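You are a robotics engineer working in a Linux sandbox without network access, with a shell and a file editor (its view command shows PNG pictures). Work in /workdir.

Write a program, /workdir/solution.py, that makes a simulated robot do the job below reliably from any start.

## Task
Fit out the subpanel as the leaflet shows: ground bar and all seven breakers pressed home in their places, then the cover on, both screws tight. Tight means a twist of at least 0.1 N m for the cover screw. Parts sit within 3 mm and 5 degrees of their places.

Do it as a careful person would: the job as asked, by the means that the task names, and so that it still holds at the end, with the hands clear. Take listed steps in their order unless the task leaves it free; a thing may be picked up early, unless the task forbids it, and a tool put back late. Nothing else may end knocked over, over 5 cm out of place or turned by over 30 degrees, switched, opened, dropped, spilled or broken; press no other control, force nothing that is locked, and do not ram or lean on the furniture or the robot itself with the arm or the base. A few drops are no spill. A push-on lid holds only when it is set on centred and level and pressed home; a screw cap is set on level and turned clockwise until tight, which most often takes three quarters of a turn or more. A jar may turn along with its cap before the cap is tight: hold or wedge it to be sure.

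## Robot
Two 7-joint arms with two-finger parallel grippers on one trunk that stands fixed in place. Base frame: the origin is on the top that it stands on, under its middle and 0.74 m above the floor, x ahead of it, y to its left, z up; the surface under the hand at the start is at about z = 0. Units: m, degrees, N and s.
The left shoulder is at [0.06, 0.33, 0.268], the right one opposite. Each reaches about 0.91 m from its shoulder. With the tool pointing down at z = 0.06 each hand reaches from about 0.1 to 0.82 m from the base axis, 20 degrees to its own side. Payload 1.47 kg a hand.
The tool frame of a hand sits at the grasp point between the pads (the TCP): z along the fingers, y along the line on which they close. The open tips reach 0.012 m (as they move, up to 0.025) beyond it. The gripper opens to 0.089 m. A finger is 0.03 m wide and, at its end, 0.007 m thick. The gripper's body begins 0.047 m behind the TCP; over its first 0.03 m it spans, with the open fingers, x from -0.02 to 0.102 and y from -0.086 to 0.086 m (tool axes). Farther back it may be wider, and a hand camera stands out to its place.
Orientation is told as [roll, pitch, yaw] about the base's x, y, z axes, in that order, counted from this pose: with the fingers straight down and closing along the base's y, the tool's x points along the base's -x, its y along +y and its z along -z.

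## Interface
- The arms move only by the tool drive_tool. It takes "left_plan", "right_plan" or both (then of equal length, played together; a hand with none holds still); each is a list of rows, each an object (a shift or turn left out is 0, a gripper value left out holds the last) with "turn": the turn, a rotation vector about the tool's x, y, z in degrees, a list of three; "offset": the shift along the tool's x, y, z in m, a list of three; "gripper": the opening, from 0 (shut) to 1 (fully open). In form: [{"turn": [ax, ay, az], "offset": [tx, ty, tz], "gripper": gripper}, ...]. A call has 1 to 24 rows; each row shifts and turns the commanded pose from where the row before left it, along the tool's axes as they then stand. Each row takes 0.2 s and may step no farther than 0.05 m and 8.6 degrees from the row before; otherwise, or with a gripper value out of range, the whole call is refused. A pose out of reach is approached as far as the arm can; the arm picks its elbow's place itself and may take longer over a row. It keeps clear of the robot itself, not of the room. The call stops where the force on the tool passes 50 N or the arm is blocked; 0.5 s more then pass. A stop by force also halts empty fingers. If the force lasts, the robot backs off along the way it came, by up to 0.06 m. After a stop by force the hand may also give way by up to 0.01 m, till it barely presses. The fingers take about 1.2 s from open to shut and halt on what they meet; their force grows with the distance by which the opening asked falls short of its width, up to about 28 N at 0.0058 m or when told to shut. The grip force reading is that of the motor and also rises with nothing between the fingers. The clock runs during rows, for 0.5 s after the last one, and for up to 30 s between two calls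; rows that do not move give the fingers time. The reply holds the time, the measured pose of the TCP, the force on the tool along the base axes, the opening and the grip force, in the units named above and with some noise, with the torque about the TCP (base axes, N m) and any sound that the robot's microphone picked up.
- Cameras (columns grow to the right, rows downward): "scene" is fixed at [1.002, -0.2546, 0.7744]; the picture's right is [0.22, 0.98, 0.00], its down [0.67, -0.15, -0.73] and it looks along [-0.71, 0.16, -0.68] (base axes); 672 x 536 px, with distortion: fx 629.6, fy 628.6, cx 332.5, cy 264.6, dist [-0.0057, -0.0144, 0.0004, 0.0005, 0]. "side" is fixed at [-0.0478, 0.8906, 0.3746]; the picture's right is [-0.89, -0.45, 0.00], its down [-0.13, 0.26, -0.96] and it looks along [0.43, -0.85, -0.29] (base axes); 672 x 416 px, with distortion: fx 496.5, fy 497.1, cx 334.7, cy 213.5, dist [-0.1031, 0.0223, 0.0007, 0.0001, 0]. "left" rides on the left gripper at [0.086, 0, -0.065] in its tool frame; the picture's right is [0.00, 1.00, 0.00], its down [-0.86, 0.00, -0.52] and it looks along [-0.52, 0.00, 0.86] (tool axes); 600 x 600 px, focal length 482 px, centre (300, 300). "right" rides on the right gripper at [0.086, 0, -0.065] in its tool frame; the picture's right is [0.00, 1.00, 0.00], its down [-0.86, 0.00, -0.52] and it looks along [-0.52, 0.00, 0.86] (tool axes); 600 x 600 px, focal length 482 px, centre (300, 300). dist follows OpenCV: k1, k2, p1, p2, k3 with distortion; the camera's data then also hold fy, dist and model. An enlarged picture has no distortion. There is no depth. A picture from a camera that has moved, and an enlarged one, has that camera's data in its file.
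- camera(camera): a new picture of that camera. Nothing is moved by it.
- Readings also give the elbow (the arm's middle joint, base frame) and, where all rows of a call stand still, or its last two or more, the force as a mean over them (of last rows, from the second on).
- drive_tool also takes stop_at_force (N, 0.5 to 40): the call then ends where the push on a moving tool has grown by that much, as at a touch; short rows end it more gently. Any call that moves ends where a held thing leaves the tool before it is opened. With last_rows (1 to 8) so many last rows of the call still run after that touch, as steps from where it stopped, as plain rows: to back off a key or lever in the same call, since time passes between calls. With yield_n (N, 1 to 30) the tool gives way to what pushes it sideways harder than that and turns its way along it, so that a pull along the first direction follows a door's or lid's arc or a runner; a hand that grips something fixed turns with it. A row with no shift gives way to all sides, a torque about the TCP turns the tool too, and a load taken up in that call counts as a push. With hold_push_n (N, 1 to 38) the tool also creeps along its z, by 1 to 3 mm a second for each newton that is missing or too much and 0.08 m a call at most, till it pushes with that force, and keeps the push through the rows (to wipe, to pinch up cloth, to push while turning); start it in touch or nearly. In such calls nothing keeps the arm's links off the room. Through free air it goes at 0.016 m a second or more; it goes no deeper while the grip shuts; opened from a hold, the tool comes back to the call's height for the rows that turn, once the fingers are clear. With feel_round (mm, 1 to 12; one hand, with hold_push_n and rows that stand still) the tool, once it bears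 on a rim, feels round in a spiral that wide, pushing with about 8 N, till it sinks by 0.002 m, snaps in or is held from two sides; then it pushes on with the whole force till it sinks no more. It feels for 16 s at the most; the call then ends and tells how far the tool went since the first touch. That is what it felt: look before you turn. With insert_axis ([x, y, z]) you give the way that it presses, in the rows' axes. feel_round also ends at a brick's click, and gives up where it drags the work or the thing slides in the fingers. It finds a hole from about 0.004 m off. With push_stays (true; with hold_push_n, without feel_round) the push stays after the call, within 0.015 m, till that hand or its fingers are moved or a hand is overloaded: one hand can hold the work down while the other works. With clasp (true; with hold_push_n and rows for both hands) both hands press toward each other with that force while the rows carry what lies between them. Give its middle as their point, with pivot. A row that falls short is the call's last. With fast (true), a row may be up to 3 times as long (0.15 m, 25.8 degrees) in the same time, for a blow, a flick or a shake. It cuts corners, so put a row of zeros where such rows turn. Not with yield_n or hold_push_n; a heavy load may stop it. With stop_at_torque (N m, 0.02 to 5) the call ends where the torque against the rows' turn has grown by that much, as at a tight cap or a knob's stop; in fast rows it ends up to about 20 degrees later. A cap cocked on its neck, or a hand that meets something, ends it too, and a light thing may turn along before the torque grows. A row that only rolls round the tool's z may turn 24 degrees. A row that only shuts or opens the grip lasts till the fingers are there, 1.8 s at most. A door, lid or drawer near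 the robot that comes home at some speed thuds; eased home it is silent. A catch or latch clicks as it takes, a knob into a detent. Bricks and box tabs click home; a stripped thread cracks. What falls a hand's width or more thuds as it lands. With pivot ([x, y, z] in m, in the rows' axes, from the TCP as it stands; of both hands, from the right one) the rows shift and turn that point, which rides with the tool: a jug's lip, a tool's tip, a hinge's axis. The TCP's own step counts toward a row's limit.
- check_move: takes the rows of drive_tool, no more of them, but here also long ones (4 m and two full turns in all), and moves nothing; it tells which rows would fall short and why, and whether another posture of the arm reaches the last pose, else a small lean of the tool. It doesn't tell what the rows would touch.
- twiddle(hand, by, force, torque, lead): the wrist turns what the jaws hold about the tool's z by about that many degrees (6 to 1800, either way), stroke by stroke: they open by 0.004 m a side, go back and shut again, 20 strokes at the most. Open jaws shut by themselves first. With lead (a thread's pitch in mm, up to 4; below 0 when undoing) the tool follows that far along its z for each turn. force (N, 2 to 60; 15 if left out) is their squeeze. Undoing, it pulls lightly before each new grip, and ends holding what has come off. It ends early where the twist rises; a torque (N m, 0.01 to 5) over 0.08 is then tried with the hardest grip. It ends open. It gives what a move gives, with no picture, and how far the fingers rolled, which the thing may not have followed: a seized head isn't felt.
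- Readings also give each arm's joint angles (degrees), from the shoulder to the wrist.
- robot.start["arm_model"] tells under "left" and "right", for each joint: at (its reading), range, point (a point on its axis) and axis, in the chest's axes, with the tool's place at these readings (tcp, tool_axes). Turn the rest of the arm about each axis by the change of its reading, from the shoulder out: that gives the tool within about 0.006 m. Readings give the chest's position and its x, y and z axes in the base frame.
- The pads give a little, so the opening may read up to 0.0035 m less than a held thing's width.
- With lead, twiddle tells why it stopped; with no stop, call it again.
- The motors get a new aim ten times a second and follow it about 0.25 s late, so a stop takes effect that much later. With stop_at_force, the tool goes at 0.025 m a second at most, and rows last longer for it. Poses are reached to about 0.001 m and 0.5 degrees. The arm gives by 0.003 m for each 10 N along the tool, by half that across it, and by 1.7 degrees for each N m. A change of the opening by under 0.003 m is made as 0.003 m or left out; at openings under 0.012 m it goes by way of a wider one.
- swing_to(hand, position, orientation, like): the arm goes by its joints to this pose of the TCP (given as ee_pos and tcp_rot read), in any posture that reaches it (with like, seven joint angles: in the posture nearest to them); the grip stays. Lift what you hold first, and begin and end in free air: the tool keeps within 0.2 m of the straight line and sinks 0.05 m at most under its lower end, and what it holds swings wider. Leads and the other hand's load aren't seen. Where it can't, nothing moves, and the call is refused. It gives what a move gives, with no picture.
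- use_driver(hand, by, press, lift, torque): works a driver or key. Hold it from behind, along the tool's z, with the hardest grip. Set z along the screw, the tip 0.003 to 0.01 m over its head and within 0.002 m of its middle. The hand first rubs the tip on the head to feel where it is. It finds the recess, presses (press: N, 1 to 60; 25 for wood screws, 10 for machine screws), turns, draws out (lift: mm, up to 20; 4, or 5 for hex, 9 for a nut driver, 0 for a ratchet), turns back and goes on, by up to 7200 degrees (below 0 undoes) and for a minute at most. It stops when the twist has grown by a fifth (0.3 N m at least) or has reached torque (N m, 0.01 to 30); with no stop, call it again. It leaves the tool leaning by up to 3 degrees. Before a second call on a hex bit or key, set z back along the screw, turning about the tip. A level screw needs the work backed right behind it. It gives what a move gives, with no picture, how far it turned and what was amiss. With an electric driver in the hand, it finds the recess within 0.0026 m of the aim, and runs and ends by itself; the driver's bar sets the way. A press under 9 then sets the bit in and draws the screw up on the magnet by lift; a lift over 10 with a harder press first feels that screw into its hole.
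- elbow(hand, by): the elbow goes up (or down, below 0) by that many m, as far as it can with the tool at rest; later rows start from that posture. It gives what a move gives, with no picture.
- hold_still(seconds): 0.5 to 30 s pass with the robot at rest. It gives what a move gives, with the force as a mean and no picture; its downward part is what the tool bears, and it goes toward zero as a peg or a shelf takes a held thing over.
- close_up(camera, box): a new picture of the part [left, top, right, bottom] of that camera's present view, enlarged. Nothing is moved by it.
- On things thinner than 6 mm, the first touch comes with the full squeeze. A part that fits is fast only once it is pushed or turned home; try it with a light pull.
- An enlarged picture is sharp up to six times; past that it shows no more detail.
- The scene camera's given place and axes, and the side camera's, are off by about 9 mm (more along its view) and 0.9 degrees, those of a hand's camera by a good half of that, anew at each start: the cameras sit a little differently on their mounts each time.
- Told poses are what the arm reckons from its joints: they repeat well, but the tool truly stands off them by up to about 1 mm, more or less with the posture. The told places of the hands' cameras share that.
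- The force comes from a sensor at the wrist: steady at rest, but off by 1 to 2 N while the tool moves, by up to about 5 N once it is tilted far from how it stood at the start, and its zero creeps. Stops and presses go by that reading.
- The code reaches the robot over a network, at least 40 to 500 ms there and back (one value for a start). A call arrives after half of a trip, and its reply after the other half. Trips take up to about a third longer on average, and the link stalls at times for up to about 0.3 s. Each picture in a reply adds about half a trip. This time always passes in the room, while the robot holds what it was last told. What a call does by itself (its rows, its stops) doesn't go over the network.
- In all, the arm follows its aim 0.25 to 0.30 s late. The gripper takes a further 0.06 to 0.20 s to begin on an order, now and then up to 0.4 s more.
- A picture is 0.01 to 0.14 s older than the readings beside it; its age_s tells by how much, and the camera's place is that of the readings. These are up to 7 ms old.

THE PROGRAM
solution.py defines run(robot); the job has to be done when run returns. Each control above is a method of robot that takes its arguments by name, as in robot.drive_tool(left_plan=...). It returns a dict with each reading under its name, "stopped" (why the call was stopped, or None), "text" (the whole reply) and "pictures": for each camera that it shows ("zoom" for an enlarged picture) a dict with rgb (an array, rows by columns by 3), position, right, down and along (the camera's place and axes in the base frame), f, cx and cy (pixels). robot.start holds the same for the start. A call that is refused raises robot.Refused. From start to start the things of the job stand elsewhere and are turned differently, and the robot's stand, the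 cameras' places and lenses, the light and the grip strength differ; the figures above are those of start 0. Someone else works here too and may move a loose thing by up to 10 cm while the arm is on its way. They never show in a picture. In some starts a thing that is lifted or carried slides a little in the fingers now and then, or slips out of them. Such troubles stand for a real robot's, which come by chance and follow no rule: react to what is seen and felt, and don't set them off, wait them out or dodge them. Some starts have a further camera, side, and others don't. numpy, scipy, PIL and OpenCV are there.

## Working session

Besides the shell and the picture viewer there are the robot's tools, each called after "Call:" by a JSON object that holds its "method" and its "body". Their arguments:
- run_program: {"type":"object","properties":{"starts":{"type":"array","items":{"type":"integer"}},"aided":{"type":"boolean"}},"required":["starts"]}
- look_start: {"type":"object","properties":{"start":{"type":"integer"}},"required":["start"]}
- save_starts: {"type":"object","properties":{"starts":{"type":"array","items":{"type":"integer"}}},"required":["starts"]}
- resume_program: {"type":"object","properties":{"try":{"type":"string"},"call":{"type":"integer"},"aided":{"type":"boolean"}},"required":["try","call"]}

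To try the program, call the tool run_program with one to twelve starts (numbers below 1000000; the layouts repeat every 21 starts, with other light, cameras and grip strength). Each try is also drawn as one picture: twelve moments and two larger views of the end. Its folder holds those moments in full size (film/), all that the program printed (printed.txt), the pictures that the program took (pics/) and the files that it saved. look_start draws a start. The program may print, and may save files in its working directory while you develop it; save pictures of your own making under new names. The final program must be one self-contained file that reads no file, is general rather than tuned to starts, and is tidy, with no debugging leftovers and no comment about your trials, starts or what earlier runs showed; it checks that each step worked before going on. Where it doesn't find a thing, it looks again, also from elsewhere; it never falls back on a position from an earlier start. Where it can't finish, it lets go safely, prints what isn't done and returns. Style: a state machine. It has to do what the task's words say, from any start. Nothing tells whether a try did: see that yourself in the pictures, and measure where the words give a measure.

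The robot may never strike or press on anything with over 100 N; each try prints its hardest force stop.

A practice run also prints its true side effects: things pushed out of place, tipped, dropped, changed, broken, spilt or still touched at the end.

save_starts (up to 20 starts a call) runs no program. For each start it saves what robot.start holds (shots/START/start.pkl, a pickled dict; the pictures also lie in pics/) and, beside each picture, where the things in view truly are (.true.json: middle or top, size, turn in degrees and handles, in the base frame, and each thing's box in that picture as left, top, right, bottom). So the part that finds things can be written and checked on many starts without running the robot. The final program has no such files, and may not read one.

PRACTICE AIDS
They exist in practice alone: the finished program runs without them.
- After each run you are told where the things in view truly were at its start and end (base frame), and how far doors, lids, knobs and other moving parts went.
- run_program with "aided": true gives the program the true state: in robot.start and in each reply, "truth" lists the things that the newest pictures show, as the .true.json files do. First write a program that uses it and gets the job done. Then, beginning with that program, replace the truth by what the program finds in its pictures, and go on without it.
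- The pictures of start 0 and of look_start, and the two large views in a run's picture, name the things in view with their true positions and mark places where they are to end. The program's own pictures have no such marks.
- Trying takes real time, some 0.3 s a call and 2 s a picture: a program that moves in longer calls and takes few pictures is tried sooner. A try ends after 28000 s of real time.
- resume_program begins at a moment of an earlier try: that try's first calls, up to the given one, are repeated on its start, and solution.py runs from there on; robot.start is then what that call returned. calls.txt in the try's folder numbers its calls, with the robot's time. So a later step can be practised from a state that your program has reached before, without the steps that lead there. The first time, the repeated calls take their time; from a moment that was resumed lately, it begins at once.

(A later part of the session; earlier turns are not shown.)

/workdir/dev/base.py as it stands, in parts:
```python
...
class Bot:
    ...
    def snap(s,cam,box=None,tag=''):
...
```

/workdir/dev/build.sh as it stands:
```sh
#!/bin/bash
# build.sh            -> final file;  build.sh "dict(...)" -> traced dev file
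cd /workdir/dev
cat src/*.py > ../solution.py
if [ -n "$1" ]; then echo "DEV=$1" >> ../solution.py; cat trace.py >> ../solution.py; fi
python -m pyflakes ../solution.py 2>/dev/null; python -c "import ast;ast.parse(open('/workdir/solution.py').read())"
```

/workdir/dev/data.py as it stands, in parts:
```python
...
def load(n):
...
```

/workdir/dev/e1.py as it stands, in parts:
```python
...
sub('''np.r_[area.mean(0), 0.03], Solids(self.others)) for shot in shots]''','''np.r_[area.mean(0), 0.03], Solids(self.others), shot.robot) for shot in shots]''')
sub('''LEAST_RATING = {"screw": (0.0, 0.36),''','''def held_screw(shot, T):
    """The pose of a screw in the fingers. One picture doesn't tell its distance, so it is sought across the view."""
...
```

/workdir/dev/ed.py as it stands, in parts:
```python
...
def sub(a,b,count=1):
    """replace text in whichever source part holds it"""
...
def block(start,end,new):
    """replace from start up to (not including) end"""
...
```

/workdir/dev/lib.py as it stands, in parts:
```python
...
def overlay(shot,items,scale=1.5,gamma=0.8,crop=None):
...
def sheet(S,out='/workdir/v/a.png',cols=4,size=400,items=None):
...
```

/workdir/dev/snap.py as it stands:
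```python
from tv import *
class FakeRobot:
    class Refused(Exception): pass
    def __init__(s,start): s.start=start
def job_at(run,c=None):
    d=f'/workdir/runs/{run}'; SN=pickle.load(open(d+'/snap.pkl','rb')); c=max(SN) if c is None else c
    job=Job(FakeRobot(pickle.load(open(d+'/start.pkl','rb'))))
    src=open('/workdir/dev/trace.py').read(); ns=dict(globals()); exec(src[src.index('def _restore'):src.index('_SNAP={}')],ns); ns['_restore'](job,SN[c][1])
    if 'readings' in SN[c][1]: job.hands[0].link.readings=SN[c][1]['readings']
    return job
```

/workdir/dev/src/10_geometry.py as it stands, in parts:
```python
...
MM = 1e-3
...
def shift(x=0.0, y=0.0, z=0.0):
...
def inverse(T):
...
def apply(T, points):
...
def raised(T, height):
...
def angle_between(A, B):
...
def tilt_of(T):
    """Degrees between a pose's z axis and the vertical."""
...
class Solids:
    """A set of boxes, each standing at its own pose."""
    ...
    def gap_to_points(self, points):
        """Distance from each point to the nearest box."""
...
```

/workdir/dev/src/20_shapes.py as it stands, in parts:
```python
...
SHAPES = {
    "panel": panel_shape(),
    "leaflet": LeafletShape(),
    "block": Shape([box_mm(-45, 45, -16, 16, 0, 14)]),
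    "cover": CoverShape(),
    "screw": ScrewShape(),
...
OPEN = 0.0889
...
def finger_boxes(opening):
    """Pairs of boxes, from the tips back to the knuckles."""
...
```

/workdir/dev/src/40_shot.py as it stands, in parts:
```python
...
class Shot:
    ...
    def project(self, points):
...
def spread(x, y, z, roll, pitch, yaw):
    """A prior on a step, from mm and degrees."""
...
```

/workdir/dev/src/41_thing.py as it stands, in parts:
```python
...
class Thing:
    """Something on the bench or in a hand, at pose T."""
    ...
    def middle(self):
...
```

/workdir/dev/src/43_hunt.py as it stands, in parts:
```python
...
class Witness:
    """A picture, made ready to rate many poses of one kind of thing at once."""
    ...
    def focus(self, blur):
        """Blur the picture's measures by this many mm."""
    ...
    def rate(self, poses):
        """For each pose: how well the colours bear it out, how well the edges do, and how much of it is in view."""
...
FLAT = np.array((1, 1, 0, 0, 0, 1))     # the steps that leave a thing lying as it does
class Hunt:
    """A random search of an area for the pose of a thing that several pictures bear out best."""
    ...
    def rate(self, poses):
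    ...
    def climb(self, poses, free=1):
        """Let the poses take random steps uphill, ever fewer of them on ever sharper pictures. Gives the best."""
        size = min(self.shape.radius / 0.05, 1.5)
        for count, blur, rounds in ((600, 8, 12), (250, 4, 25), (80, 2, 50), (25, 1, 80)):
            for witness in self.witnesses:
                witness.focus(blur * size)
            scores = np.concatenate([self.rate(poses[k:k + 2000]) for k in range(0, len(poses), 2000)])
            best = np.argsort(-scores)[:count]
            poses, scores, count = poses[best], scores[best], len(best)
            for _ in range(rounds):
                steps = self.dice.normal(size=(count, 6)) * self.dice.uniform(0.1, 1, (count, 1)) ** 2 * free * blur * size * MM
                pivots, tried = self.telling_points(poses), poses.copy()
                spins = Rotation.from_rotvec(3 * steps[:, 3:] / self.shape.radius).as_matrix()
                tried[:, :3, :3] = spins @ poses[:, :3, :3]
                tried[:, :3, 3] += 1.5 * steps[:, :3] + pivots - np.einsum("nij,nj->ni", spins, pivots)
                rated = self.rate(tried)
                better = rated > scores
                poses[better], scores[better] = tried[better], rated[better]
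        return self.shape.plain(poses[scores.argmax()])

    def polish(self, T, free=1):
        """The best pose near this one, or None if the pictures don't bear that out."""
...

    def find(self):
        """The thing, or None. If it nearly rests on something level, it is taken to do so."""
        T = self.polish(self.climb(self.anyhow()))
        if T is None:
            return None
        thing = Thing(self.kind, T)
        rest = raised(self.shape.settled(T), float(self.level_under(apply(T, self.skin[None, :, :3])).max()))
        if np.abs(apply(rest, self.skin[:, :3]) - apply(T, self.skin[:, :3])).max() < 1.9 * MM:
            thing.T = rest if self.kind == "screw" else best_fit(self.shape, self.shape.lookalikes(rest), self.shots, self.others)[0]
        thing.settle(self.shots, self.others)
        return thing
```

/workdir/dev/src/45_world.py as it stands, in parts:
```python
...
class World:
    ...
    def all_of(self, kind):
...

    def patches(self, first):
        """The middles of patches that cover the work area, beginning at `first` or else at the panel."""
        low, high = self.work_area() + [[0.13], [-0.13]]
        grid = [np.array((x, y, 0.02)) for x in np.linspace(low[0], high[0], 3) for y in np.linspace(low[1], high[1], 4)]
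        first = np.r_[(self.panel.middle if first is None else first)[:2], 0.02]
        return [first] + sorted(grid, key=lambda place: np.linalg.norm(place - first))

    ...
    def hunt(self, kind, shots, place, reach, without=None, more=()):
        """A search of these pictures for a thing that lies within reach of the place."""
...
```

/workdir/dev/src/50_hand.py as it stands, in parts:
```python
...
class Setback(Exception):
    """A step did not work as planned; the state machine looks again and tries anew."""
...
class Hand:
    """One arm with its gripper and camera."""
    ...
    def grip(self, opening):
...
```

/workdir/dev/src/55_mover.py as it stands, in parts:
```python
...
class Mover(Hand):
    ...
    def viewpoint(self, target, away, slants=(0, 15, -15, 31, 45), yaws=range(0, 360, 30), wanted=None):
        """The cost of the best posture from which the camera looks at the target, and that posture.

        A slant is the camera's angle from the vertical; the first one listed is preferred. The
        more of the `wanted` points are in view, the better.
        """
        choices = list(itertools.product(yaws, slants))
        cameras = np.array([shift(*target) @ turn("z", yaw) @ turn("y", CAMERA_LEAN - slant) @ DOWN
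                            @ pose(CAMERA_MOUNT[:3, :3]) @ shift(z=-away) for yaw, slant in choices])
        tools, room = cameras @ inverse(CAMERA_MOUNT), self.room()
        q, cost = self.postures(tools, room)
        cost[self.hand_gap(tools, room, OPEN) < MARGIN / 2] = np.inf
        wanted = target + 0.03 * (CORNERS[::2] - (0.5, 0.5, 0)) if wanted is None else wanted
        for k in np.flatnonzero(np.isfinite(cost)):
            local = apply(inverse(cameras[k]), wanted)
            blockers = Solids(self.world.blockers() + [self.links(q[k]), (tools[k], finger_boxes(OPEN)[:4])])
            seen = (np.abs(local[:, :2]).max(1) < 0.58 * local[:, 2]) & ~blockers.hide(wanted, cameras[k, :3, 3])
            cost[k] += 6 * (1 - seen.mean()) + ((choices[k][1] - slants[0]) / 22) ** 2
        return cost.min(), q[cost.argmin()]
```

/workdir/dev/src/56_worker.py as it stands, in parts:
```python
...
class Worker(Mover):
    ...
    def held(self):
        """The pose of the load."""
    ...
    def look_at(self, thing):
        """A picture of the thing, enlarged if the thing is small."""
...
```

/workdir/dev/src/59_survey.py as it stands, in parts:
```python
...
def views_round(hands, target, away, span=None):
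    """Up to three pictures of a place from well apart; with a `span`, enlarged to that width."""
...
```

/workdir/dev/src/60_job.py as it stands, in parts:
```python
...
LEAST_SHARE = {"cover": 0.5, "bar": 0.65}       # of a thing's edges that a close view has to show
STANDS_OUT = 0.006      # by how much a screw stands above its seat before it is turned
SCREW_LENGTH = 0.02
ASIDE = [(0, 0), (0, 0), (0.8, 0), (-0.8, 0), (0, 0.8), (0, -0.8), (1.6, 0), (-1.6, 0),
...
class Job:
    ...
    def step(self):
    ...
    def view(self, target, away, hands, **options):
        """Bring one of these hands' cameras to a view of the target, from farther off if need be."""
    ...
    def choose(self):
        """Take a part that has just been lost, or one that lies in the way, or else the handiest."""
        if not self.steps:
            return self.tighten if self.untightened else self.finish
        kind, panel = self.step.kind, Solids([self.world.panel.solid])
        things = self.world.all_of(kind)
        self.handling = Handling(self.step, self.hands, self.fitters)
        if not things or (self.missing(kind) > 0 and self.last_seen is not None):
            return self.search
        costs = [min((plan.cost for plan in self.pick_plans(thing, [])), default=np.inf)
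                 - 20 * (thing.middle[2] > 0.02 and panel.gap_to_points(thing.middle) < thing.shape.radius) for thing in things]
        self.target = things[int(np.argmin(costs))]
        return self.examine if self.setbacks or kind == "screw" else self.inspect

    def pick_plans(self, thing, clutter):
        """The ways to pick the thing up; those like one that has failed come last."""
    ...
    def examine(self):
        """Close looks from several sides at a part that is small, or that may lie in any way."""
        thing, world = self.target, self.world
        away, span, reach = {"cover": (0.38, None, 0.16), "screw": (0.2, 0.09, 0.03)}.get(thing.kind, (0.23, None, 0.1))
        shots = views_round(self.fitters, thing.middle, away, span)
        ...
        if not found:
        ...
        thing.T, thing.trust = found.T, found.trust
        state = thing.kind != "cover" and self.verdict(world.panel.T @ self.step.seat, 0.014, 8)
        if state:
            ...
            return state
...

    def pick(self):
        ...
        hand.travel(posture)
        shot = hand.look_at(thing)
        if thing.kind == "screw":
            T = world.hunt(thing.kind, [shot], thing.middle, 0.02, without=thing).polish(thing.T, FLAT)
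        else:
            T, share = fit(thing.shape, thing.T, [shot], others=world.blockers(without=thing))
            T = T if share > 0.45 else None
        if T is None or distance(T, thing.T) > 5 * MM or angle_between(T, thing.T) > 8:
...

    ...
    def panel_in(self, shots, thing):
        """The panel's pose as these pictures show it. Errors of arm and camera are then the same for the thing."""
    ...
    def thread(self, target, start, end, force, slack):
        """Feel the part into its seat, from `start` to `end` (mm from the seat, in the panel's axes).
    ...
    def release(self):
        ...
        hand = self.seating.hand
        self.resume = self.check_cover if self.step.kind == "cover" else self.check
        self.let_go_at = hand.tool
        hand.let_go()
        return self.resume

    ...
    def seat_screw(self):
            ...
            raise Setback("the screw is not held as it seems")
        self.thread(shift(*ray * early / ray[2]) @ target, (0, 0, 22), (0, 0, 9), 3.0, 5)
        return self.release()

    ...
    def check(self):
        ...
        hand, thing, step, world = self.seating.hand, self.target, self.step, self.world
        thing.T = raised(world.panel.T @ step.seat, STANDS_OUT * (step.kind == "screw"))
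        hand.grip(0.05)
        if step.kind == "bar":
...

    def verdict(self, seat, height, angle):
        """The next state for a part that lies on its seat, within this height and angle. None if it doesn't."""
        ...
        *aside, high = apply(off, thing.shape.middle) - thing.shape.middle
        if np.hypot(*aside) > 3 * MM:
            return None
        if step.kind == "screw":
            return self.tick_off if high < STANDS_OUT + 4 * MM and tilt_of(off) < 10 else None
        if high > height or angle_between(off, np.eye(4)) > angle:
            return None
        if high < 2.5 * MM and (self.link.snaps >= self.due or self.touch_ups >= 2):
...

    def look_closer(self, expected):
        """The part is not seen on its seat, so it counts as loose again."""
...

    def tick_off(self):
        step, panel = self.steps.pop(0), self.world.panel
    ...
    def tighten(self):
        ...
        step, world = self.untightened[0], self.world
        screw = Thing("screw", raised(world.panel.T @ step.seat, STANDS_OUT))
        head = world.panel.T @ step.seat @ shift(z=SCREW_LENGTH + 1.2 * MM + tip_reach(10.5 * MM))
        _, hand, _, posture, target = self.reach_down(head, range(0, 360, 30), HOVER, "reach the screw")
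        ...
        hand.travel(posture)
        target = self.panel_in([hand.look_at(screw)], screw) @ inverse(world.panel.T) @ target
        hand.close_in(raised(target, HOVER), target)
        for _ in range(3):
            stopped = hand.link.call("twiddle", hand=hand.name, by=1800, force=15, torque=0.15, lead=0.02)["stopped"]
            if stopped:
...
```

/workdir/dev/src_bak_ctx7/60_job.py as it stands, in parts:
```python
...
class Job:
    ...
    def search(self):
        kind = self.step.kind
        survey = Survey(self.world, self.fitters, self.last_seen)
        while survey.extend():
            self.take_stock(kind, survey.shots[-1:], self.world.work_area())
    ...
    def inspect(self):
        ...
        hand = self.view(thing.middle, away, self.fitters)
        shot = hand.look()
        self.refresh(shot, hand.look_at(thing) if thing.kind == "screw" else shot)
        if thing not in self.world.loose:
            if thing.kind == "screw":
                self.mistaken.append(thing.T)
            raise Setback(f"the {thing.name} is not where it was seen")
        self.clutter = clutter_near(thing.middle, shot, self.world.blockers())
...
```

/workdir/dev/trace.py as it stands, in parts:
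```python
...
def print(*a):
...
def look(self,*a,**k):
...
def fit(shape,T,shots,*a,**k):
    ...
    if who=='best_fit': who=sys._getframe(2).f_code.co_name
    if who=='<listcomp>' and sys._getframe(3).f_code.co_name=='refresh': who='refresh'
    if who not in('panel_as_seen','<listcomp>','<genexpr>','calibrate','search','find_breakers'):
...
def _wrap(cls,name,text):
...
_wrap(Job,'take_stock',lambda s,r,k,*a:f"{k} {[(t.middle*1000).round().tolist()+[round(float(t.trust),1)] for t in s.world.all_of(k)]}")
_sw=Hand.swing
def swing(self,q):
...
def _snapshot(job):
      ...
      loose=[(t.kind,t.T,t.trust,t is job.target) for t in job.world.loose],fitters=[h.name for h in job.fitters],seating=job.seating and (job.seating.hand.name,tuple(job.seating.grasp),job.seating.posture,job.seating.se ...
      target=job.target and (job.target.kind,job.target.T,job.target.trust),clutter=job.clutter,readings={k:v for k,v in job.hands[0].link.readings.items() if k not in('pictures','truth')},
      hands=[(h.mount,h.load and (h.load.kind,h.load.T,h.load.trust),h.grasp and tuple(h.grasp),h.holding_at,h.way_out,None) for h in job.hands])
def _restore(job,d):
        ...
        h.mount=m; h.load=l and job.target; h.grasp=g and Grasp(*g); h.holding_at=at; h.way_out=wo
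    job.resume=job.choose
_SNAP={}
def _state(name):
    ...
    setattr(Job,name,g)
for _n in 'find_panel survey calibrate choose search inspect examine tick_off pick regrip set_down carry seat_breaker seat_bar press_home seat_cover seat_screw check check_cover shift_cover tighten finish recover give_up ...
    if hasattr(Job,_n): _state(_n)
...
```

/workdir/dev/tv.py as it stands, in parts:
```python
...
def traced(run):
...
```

```bash
cd /workdir/dev; cat > e4.py <<'E'
from ed import *
sub("(tools[k], finger_boxes(OPEN)[:4])","(tools[k], finger_boxes(self.opening)[:6])")
sub('''LEAST_RATING = {"screw": (0.0, 0.36),''','''def screw_height(shots, panels, seat):
    """How far a screw stands above its seat in the panel as each picture shows that. None if the hole is empty."""
    steps, total = np.mgrid[-1:1.1:0.25, -1:1.1:0.25, -0.5:11:0.5].reshape(3, -1).T, 0
    for shot, panel in zip(shots, panels):
        poses = np.tile(panel.T @ seat, (len(steps), 1, 1))
        witness = Witness("screw", shot, poses[0, :3, 3] + (0, 0, 0.025), Solids([panel.solid]), shot.robot)
        witness.focus(0.4)
        poses[:, :3, 3] += steps * MM
        total += witness.rate(poses)
    scores = total[:, 1] / np.maximum(total[:, 2], 0.3) - 0.03 * np.hypot(*steps[:, :2].T)
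    return steps[scores.argmax(), 2] * MM if scores.max() > 0.38 else None


LEAST_RATING = {"screw": (0.0, 0.36),''')
sub("def screw_height(shots, panels, seat):\n    \"\"\"How far a screw stands above its seat in the panel as each picture shows that. None if the hole is empty.\"\"\"",
    "def screw_height(shots, panels, seat):\n    \"\"\"How far a screw stands above its seat, or None if the hole is empty. Each picture has its own pose of the panel.\"\"\"")
sub('''        poses = np.tile(panel.T @ seat, (len(steps), 1, 1))
        witness = Witness("screw", shot, poses[0, :3, 3] + (0, 0, 0.025), Solids([panel.solid]), shot.robot)''',
'''        poses = np.tile(panel[0] @ seat, (len(steps), 1, 1))
        witness = Witness("screw", shot, poses[0, :3, 3] + (0, 0, 0.025), Solids([panel]), shot.robot)''')
sub('''        kind, panel = self.step.kind, Solids([self.world.panel.solid])
        things = self.world.all_of(kind)
''','''        kind = self.step.kind
        things = self.world.all_of(kind)
''')
sub('''        costs = [min((plan.cost for plan in self.pick_plans(thing, [])), default=np.inf)
                 - 20 * (thing.middle[2] > 0.02 and panel.gap_to_points(thing.middle) < thing.shape.radius) for thing in things]
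        self.target = things[int(np.argmin(costs))]
''','''        things = [thing for thing in things if self.world.over_panel(thing.middle)] or things
        self.target = min(things, key=lambda thing: min((plan.cost for plan in self.pick_plans(thing, [])), default=np.inf))
''')
sub('''    def patches(self, first):''','''    def over_panel(self, place):
        return (np.abs(apply(inverse(self.panel.T), place)[:2]) < (0.086, 0.139)).all()

    def patches(self, first):''')
sub('''state = thing.kind != "cover" and self.verdict(''','''state = thing.kind not in ("cover", "screw") and self.verdict(''')
sub('''        if np.hypot(*aside) > 3 * MM:
            return None
        if step.kind == "screw":
            return self.tick_off if high < STANDS_OUT + 4 * MM and tilt_of(off) < 10 else None
        if high > height or angle_between(off, np.eye(4)) > angle:
''','''        if np.hypot(*aside) > 3 * MM or high > height or angle_between(off, np.eye(4)) > angle:
''')
sub('''        thing.T = raised(world.panel.T @ step.seat, STANDS_OUT * (step.kind == "screw"))
        hand.grip(0.05)''','''        thing.T = world.panel.T @ step.seat
        hand.grip(0.05)''')
sub('''        shot = hand.look_at(thing)
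        panel = self.panel_in([shot], thing)
        expected = panel @ inverse(world.panel.T) @ thing.T
        thing.T, share = fit(thing.shape, expected, [shot], spread(3, 3, 2, 2, 2, 3), others=[(panel, world.panel.shape.boxes)])
        return (share > 0.4 and self.verdict(panel @ step.seat, 3 * MM, 4)) or self.look_closer(expected)
''','''        shot = hand.look()
        panel = self.panel_in([shot], thing)
        seat = panel @ step.seat
        thing.T, share = fit(thing.shape, seat, [shot], spread(3, 3, 2, 2, 2, 3), others=[(panel, world.panel.shape.boxes)])
        return (share > 0.4 and self.verdict(seat, 3 * MM, 4)) or self.look_closer(seat)
''')
sub('''        self.resume = self.check_cover if self.step.kind == "cover" else self.check
        self.let_go_at = hand.tool
''','''        self.resume = {"cover": self.check_cover, "screw": self.check_screw}.get(self.step.kind, self.check)
        self.let_go_at, self.last_seen = hand.tool, hand.held[:3, 3]
''')
sub('''        self.thread(shift(*ray * early / ray[2]) @ target''','''        self.resume = self.check_screw      # it may drop into the hole by itself
        self.thread(shift(*ray * early / ray[2]) @ target''')
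sub('''    def tick_off(self):''','''    def height_of_screw(self, step):
        screw = Thing("screw", raised(self.world.panel.T @ step.seat, 3 * MM))
        shots = views_round(self.fitters, apply(screw.T, (0, 0, SCREW_LENGTH)), 0.2, 0.09)
        if not shots:
            raise Setback("there is no place to look from")
        return screw_height(shots, [(self.panel_in([shot], screw), self.world.panel.shape.boxes) for shot in shots], step.seat)

    def check_screw(self):
        if self.height_of_screw(self.step) is None:
            self.resume = self.choose
            raise Setback(f"no screw stands {self.step.place}")
        return self.tick_off

    def tick_off(self):''')
sub('''        hand.look_at(screw)
        if "torque asked" not in (stopped or ""):
            raise Setback(f"the screw {step.place} has not come tight")
''','''        height = self.height_of_screw(step)
        if height is None and "torque asked" not in (stopped or ""):
            self.steps.append(self.untightened.pop(0))
            self.last_seen = screw.middle
            raise Setback(f"the screw {step.place} has come out")
        if "torque asked" not in (stopped or "") or (height or 0) > 2 * MM:
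            raise Setback(f"the screw {step.place} has not come tight")
''')
sub('''        screw = Thing("screw", raised(world.panel.T @ step.seat, STANDS_OUT))
        head =''','''        screw = Thing("screw", raised(world.panel.T @ step.seat, 3 * MM))
        head =''')
sub('''STANDS_OUT = 0.006      # by how much a screw stands above its seat before it is turned
''','')
sub("check check_cover shift_cover","check check_screw check_cover shift_cover")
sub("""_sw=Hand.swing""","""_wrap(Job,'height_of_screw',lambda s,r,*a:f"{r}")
def _rating(H,T):
    *r,v=sum(w.rate(T[None])[0] for w in H.witnesses); return np.r_[np.divide(r,max(v,.1)),v].round(2).tolist()
_climb=Hunt.climb
def climb(self,*a): self.last=_climb(self,*a); return self.last
Hunt.climb=climb
_wrap(Hunt,'polish',lambda s,r,*a:f"{s.kind} pics{[x.call for x in s.shots]} {'NONE' if r is None else 'ok'} {_rating(s,s.last if r is None else r)} at {apply(s.last,s.shape.middle)*1000} tilt {tilt_of(s.last):.0f}"+(_FITS.append((s.shots[0].call,s.kind,a[0],s.last if r is None else r,'hunt')) or ''))
_sw=Hand.swing""")
sub("""sys._getframe(3).f_code.co_name=='refresh': who='refresh'""","""sys._getframe(3).f_code.co_name=='confirm': who='refresh'""")
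sub("""    job.resume=job.choose
""","""    job.resume=job.choose; job.mistaken=d.get('mistaken',[])
""")
sub("""clutter=job.clutter,readings""","""clutter=job.clutter,mistaken=job.mistaken,readings""")
E
python e4.py; ./build.sh "dict(setbacks=6)"
python g2.py 0 1 8 11 2>&1 | tail -5
```

```text
 0 ba:2.3r16 re:2.3l74 ye:1.7l74 ye:4.9l25 bl:1.9l74 gr:2.1r74 ye:5.2l74 bl:4.0l74 co:0.4r14 sc:7.4r10(0.48,0.04 e=4.7) sc:11.9l24(0.26,0.11 e=9.5) 18.3
 1 ba:0.4l12 re:1.8r74 ye:1.6l74 ye:1.6l74 bl:1.7l74 gr:5.4l60 ye:1.7l74 bl:1.7l74 co:0.4r14 sc:4.3l10 sc:6.9l10(0.30,0.06 e=4.4) 23.8
 8 ba:16.1l16(0.45,0.43 e=6.6) re:3.3l74 ye:3.2l74 ye:3.2l74 bl:3.2l74 gr:5.4l74 ye:3.3l74 bl:3.2l74 co:0.4l14 sc:3.3l10 sc:6.2l10(0.40,0.52 e=4.4) 16.8
11 ba:2.3l16 re:1.7l74 ye:1.7l74 ye:3.5r74 bl:1.7r74 gr:6.1r45(0.23,0.38 e=5.1) ye:4.7l74 bl:4.4l60 co:1.5r14 sc:3.9r10 sc:3.9l10 17.5
```

```bash
cd /workdir/dev; cat > s8.py <<'E'
from snap import *
LEAST_RATING['screw']=(-9,-9)
def rating(H,T):
    *r,v=sum(w.rate(T[None])[0] for w in H.witnesses); return np.r_[np.divide(r,max(v,.1)),v].round(2).tolist()
ims=[];lab=[]
for run in ('026_start1','026_start4','026_start20','026_start27'):
    get,S,F=traced(run); SN=pickle.load(open(f'/workdir/runs/{run}/snap.pkl','rb')); done=set()
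    for c,k,T,T2,who in F:
        if k!='screw' or who not in('pick','refresh') or c in done: continue
        s,_=get(c)
        if s.focal<600: continue
        done.add(c); job=job_at(run,max(n for n in SN if n<c)); W=job.world; W.loose=[t for t in W.loose if t.kind!='screw']
        H=W.hunt('screw',[s],apply(T,SHAPES['screw'].middle),.02); T3=H.polish(T,FLAT)
        if T3 is None: print(run,c,'none'); continue
        print(run,c,who,rating(H,T3),(T3-T2)[:3,3].round(4)*1000,round(angle_between(T2,T3),1))
        im=overlay(s,[(SHAPES['screw'],T3)],1,.5); u=np.clip(s.project(T3[:3,3]),150,450).astype(int); ims.append(im[u[1]-150:u[1]+150,u[0]-150:u[0]+150]); lab.append(f'{run[9:]}:{c}')
sheet(ims[:32],cols=8,size=220,items=lab)
E
python s8.py | cut -c1-110
```

```text
026_start1 489 refresh [0.27000001072883606, 0.44999998807907104, 1.0] [ 0.8 -0.3  0. ] 0.8
026_start1 495 pick [0.4099999964237213, 0.5899999737739563, 1.0] [0.3 0.6 0. ] 2.0
026_start1 549 refresh [0.1899999976158142, 0.6899999976158142, 1.0] [ 0.5 -1.3  0. ] 2.8
026_start1 555 pick [0.23000000417232513, 0.5600000023841858, 1.0] [ 0.2 -0.4  0. ] 0.8
026_start1 608 refresh [0.029999999329447746, 0.10999999940395355, 1.0] [ 1.7  6.5 -0. ] 19.3
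026_start1 613 refresh [-0.9599999785423279, 0.33000001311302185, 1.0] [ 2.9  5.4 -0. ] 14.9
026_start1 622 refresh [0.28999999165534973, 0.28999999165534973, 1.0] [-0.1 -0.  -0. ] 1.4
026_start1 625 pick [0.15000000596046448, 0.36000001430511475, 1.0] [-0.1 -3.4  0. ] 1.6
026_start4 598 refresh [0.30000001192092896, 0.49000000953674316, 1.0] [ 0.1 -0.1  0. ] 0.9
026_start4 601 refresh [0.3100000023841858, 0.46000000834465027, 1.0] [ 0.1 -0.   0. ] 1.0
026_start4 604 refresh [0.4000000059604645, 0.5099999904632568, 1.0] [ 1.2 -0.3  0. ] 1.1
026_start4 607 refresh [0.3799999952316284, 0.49000000953674316, 1.0] [0.2 0.2 0. ] 0.0
026_start4 611 pick [0.33000001311302185, 0.5799999833106995, 1.0] [ 0.2 -0.2 -0. ] 1.6
026_start4 667 refresh [0.25, 0.18000000715255737, 1.0] [ 2.9 -0.3  0. ] 10.1
026_start4 670 refresh [-0.17000000178813934, 0.14000000059604645, 1.0] [14.3 14.6  0. ] 23.0
026_start4 673 refresh [0.36000001430511475, 0.23000000417232513, 1.0] [-0.7 -3.3  0. ] 1.1
026_start4 676 refresh [0.3199999928474426, 0.3700000047683716, 1.0] [ 0.1 -0.   0. ] 1.9
026_start4 691 refresh [0.07999999821186066, 0.27000001072883606, 1.0] [0.4 0.1 0. ] 1.7
026_start20 530 refresh [0.009999999776482582, 0.6100000143051147, 1.0] [-2.6 -0.   0. ] 6.7
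026_start20 533 refresh [0.05999999865889549, 0.5799999833106995, 1.0] [0.5 0.  0. ] 4.8
026_start20 536 pick [0.28999999165534973, 0.5899999737739563, 1.0] [ 0.8 -1.1  0. ] 5.1
026_start20 595 refresh [-0.5699999928474426, 0.2800000011920929, 1.0] [0.3 0.  0. ] 0.0
026_start20 598 refresh [-0.49000000953674316, 0.44999998807907104, 1.0] [ 1.1 -3.9  0. ] 1.9
026_start20 601 refresh [-0.47999998927116394, 0.47999998927116394, 1.0] [1.1 3.7 0. ] 1.9
026_start20 606 refresh [-0.36000001430511475, 0.05999999865889549, 1.0] [7.2 7.8 0. ] 15.2
026_start20 616 refresh [-0.4099999964237213, 0.019999999552965164, 1.0] [-6.2 15.6 -0. ] 38.9
026_start27 600 refresh [0.03999999910593033, 0.5400000214576721, 1.0] [ 0.2 -0.4 -0. ] 0.3
026_start27 603 pick [0.009999999776482582, 0.699999988079071, 1.0] [ 0.3 -0.2  0. ] 0.2
026_start27 631 refresh [0.23999999463558197, 0.49000000953674316, 1.0] [-0.5  0.2 -0. ] 0.6
026_start27 635 pick [0.009999999776482582, 0.75, 1.0] [ 0.4 -0.   0. ] 0.6
```

View /workdir/v/a.png

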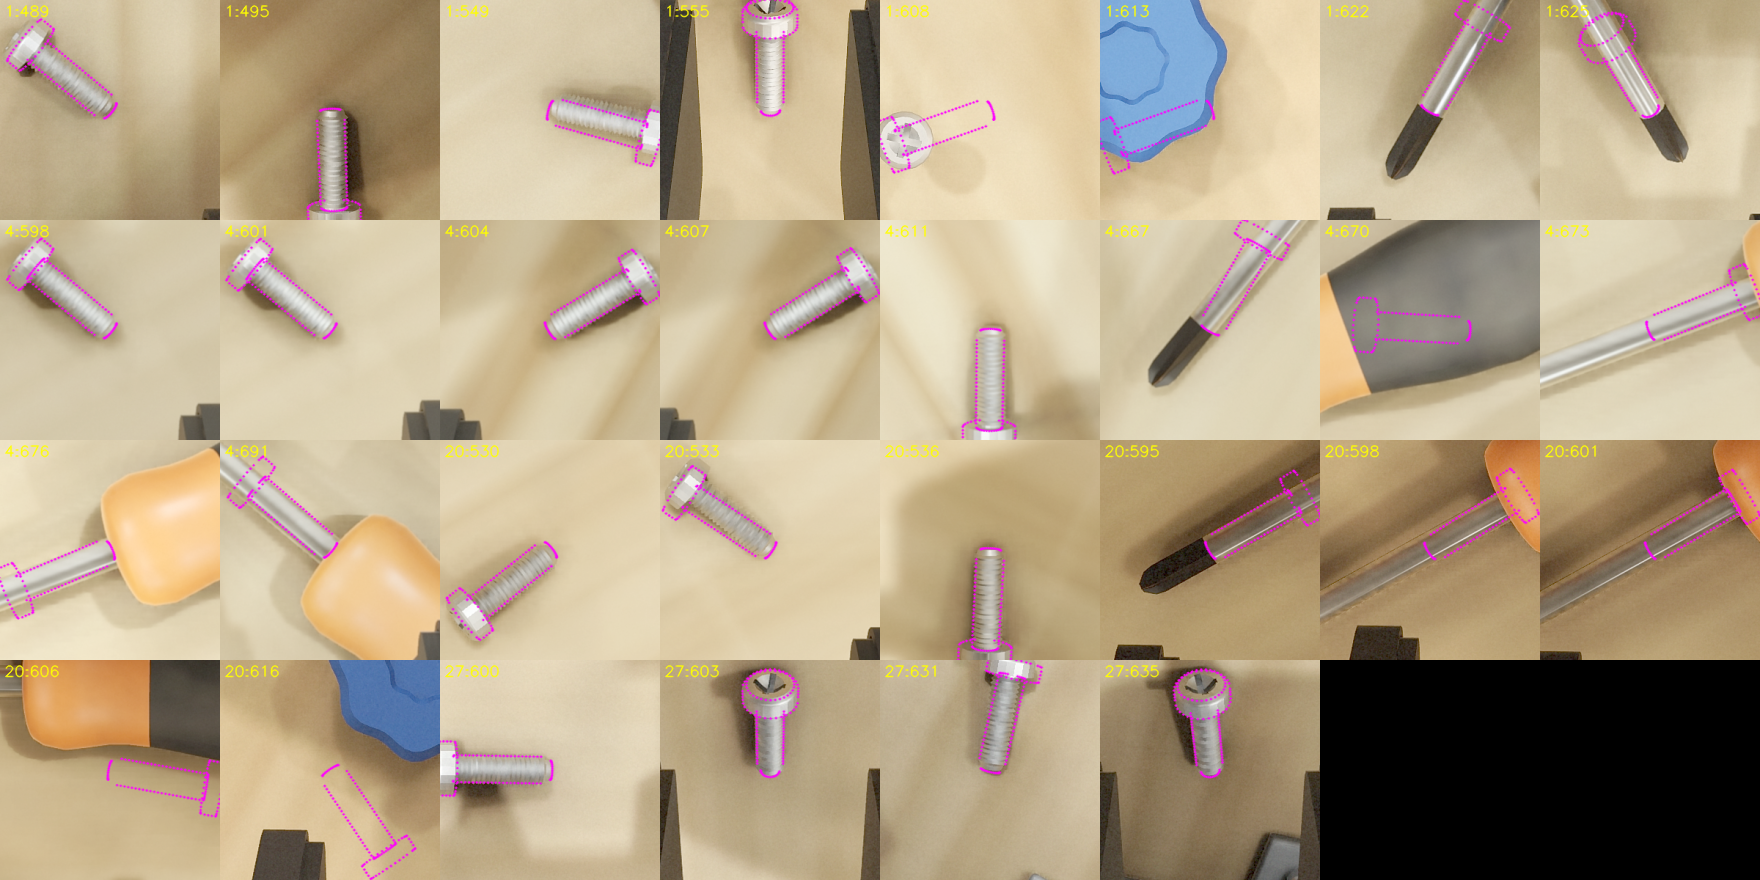

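```bash
cd /workdir/dev; cat > e5.py <<'E'
from ed import *
block("        for witness in self.witnesses:\n            witness.focus(min(self.shape.radius / 0.05, 1.0))","    def find(self)",'''        colours, edges, views = self.support(T)
        least = LEAST_RATING.get(self.kind, (0.48, 0.5))
        return T if colours > least[0] and edges > least[1] and views > 0.4 * min(len(self.shots), 3) else None

    def support(self, T):
        """How well colours and edges bear out this pose, and in how many pictures it is in view."""
        for witness in self.witnesses:
            witness.focus(min(self.shape.radius / 0.05, 1.0))
        poses = np.array([T @ shift(z=z) for z in (0, -0.022, 0.022)])
        (colours, edges, views), *beyond = sum(witness.rate(poses) for witness in self.witnesses)
        if self.kind == "screw":        # a piece of a screwdriver's shaft would go on at one end
            edges -= max(beyond[0][1], beyond[1][1], 0)
        return colours / max(views, 0.1), edges / max(views, 0.1), views

''')
sub('''def _rating(H,T):
    *r,v=sum(w.rate(T[None])[0] for w in H.witnesses); return np.r_[np.divide(r,max(v,.1)),v].round(2).tolist()''','''def _rating(H,T): return [round(float(x),2) for x in H.support(T)]''')
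E
python e5.py; sed -i 's/^    \*r,v=sum.*/    return [round(float(x),2) for x in H.support(T)]/' s8.py h3.py; python s8.py | cut -c10-50 | paste - - ; python h3.py pos | grep screw
```

```text
1 489 refresh [0.27, 0.41, 1.0] [ 0.8 -0.	1 495 pick [0.41, 0.59, 1.0] [0.3 0.6 0. 
1 549 refresh [0.19, 0.69, 1.0] [ 0.5 -1.	1 555 pick [0.23, 0.56, 1.0] [ 0.2 -0.4  
1 608 refresh [0.03, 0.1, 1.0] [ 1.7  6.5	1 613 refresh [-0.96, 0.33, 1.0] [ 2.9  5
1 622 refresh [0.29, 0.04, 1.0] [-0.1 -0.	1 625 pick [0.15, 0.18, 1.0] [-0.1 -3.4  
4 598 refresh [0.3, 0.48, 1.0] [ 0.1 -0.1	4 601 refresh [0.31, 0.43, 1.0] [ 0.1 -0.
4 604 refresh [0.4, 0.47, 1.0] [ 1.2 -0.3	4 607 refresh [0.38, 0.43, 1.0] [0.2 0.2 
4 611 pick [0.33, 0.49, 1.0] [ 0.2 -0.2 -	4 667 refresh [0.25, 0.16, 1.0] [ 2.9 -0.
4 670 refresh [-0.17, 0.08, 1.0] [14.3 14	4 673 refresh [0.36, 0.04, 1.0] [-0.7 -3.
4 676 refresh [0.32, 0.37, 1.0] [ 0.1 -0.	4 691 refresh [0.08, 0.27, 1.0] [0.4 0.1 
20 530 refresh [0.01, 0.61, 1.0] [-2.6 -0	20 533 refresh [0.06, 0.58, 1.0] [0.5 0. 
20 536 pick [0.29, 0.59, 1.0] [ 0.8 -1.1 	20 595 refresh [-0.57, 0.12, 1.0] [0.3 0.
20 598 refresh [-0.49, 0.37, 1.0] [ 1.1 -	20 601 refresh [-0.48, 0.34, 1.0] [1.1 3.
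20 606 refresh [-0.36, -0.08, 1.0] [7.2 7	20 616 refresh [-0.41, 0.01, 1.0] [-6.2 1
27 600 refresh [0.04, 0.54, 1.0] [ 0.2 -0	27 603 pick [0.01, 0.7, 1.0] [ 0.3 -0.2  
27 631 refresh [0.24, 0.47, 1.0] [-0.5  0	27 635 pick [0.01, 0.75, 1.0] [ 0.4 -0.  
27.0 screw |near err 1.1 tilt 81.3 [0.21, 0.4, 3.0] 4s |far err 2.3 tilt 80.4 [0.14, 0.5, 2.6] 4s
27.1 screw |near err 0.5 tilt 81.3 [0.29, 0.4, 3.0] 4s |far err 126.9 tilt 81.3 [0.14, 0.51, 2.28] 4s
```

```bash
cd /workdir/dev; cat > s9.py <<'E'
import re
src=open('s8.py').read().replace("print(run,c,who,rating(H,T3),(T3-T2)[:3,3].round(4)*1000,round(angle_between(T2,T3),1))","R=H.witnesses[0].rate(np.array([T3@shift(z=z) for z in (0,-.02,.02,-.012,.012)])); print(run[9:],c,'c',' '.join(f'{x:.2f}' for x in R[:,0]),'e',' '.join(f'{x:.2f}' for x in R[:,1]))")
exec(src)
E
python s9.py | paste - -
```

```text
1 489 c 0.27 -0.79 -0.74 -0.49 -0.41 e 0.45 0.02 -0.02 0.02 -0.01	1 495 c 0.41 -0.84 -0.49 -0.48 -0.26 e 0.59 -0.05 -0.15 -0.03 -0.03
1 549 c 0.19 -0.37 -0.35 -0.16 -0.35 e 0.69 -0.10 0.02 0.01 0.05	1 555 c 0.23 -0.54 -0.71 -0.39 -0.47 e 0.56 -0.10 -0.18 -0.05 -0.02
1 608 c 0.03 -0.67 -0.58 -0.62 -0.35 e 0.11 -0.01 -0.07 -0.01 0.01	1 613 c -0.96 -0.89 -0.95 -0.97 -0.96 e 0.33 -0.11 0.05 -0.11 0.11
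1 622 c 0.29 -0.18 0.11 -0.12 0.21 e 0.29 0.31 0.10 0.22 0.08	1 625 c 0.15 -0.37 0.19 -0.32 0.21 e 0.36 0.18 0.15 0.18 0.20
4 598 c 0.30 -0.71 -0.38 -0.40 -0.26 e 0.49 -0.09 -0.06 -0.01 -0.07	4 601 c 0.31 -0.73 -0.40 -0.42 -0.29 e 0.46 -0.08 -0.07 -0.02 -0.06
4 604 c 0.40 -0.83 -0.33 -0.40 -0.05 e 0.51 -0.02 0.04 0.05 -0.02	4 607 c 0.38 -0.84 -0.27 -0.42 -0.03 e 0.49 -0.01 0.02 0.06 -0.05
4 611 c 0.33 -0.82 -0.53 -0.45 -0.24 e 0.58 -0.09 0.09 0.03 0.07	4 667 c 0.25 -0.70 -0.20 -0.47 0.08 e 0.18 0.09 -0.04 0.04 -0.03
4 670 c -0.17 -0.37 -0.79 -0.19 -0.64 e 0.14 0.10 -0.09 0.17 -0.04	4 673 c 0.36 0.27 -0.85 0.31 -0.42 e 0.23 0.17 -0.27 0.19 0.01
4 676 c 0.32 -0.82 0.13 -0.34 0.22 e 0.37 -0.16 -0.05 -0.07 0.02	4 691 c 0.08 -0.86 0.09 -0.43 0.05 e 0.27 0.00 -0.03 -0.09 0.05
20 530 c 0.01 -0.87 -0.60 -0.54 -0.44 e 0.61 -0.03 0.02 0.01 -0.01	20 533 c 0.06 -0.84 -0.68 -0.65 -0.40 e 0.58 -0.02 0.08 0.00 0.08
20 536 c 0.29 -0.75 -0.57 -0.47 -0.57 e 0.59 -0.09 -0.16 -0.01 0.03	20 595 c -0.57 -0.88 -0.40 -0.84 -0.50 e 0.28 0.26 0.05 0.27 0.07
20 598 c -0.49 -0.36 -0.97 -0.34 -0.83 e 0.45 0.06 0.02 0.08 -0.18	20 601 c -0.48 -0.51 -0.97 -0.36 -0.81 e 0.48 0.11 -0.05 0.02 -0.23
20 606 c -0.36 -0.65 -0.48 -0.56 -0.43 e 0.06 0.10 0.01 0.09 0.00	20 616 c -0.41 -0.84 -0.40 -0.64 -0.54 e 0.02 0.10 -0.02 0.19 0.07
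27 600 c 0.04 -0.44 -0.71 -0.37 -0.48 e 0.54 -0.02 0.07 -0.11 0.04	27 603 c 0.01 -0.73 -0.68 -0.40 -0.61 e 0.70 -0.06 -0.15 -0.03 -0.08
27 631 c 0.24 -0.88 -0.36 -0.59 -0.20 e 0.49 0.05 0.06 -0.02 0.06	27 635 c 0.01 -0.65 -0.74 -0.54 -0.57 e 0.75 0.02 -0.15 0.05 -0.09
```

```bash
cd /workdir/dev; cat > e6.py <<'E'
from ed import *
sub("edges -= max(beyond[0][1], beyond[1][1], 0)","colours -= max(beyond[0][0], beyond[1][0])")
sub("for z in (0, -0.022, 0.022)]","for z in (0, -0.02, 0.02)]")
sub('"screw": (0.0, 0.36)','"screw": (0.3, 0.36)')
E
python e6.py; python h3.py pos 27.0 27.1 | grep screw; ./build.sh "dict(setbacks=6)"
```

```text
27.0 screw |near err 1.1 tilt 81.3 [0.82, 0.42, 3.0] 4s |far err 2.3 tilt 80.4 [0.7, 0.5, 2.6] 4s
27.1 screw |near err 0.5 tilt 81.3 [0.76, 0.41, 3.0] 4s |far err 126.9 tilt 81.3 [0.69, 0.51, 2.28] 4s
```

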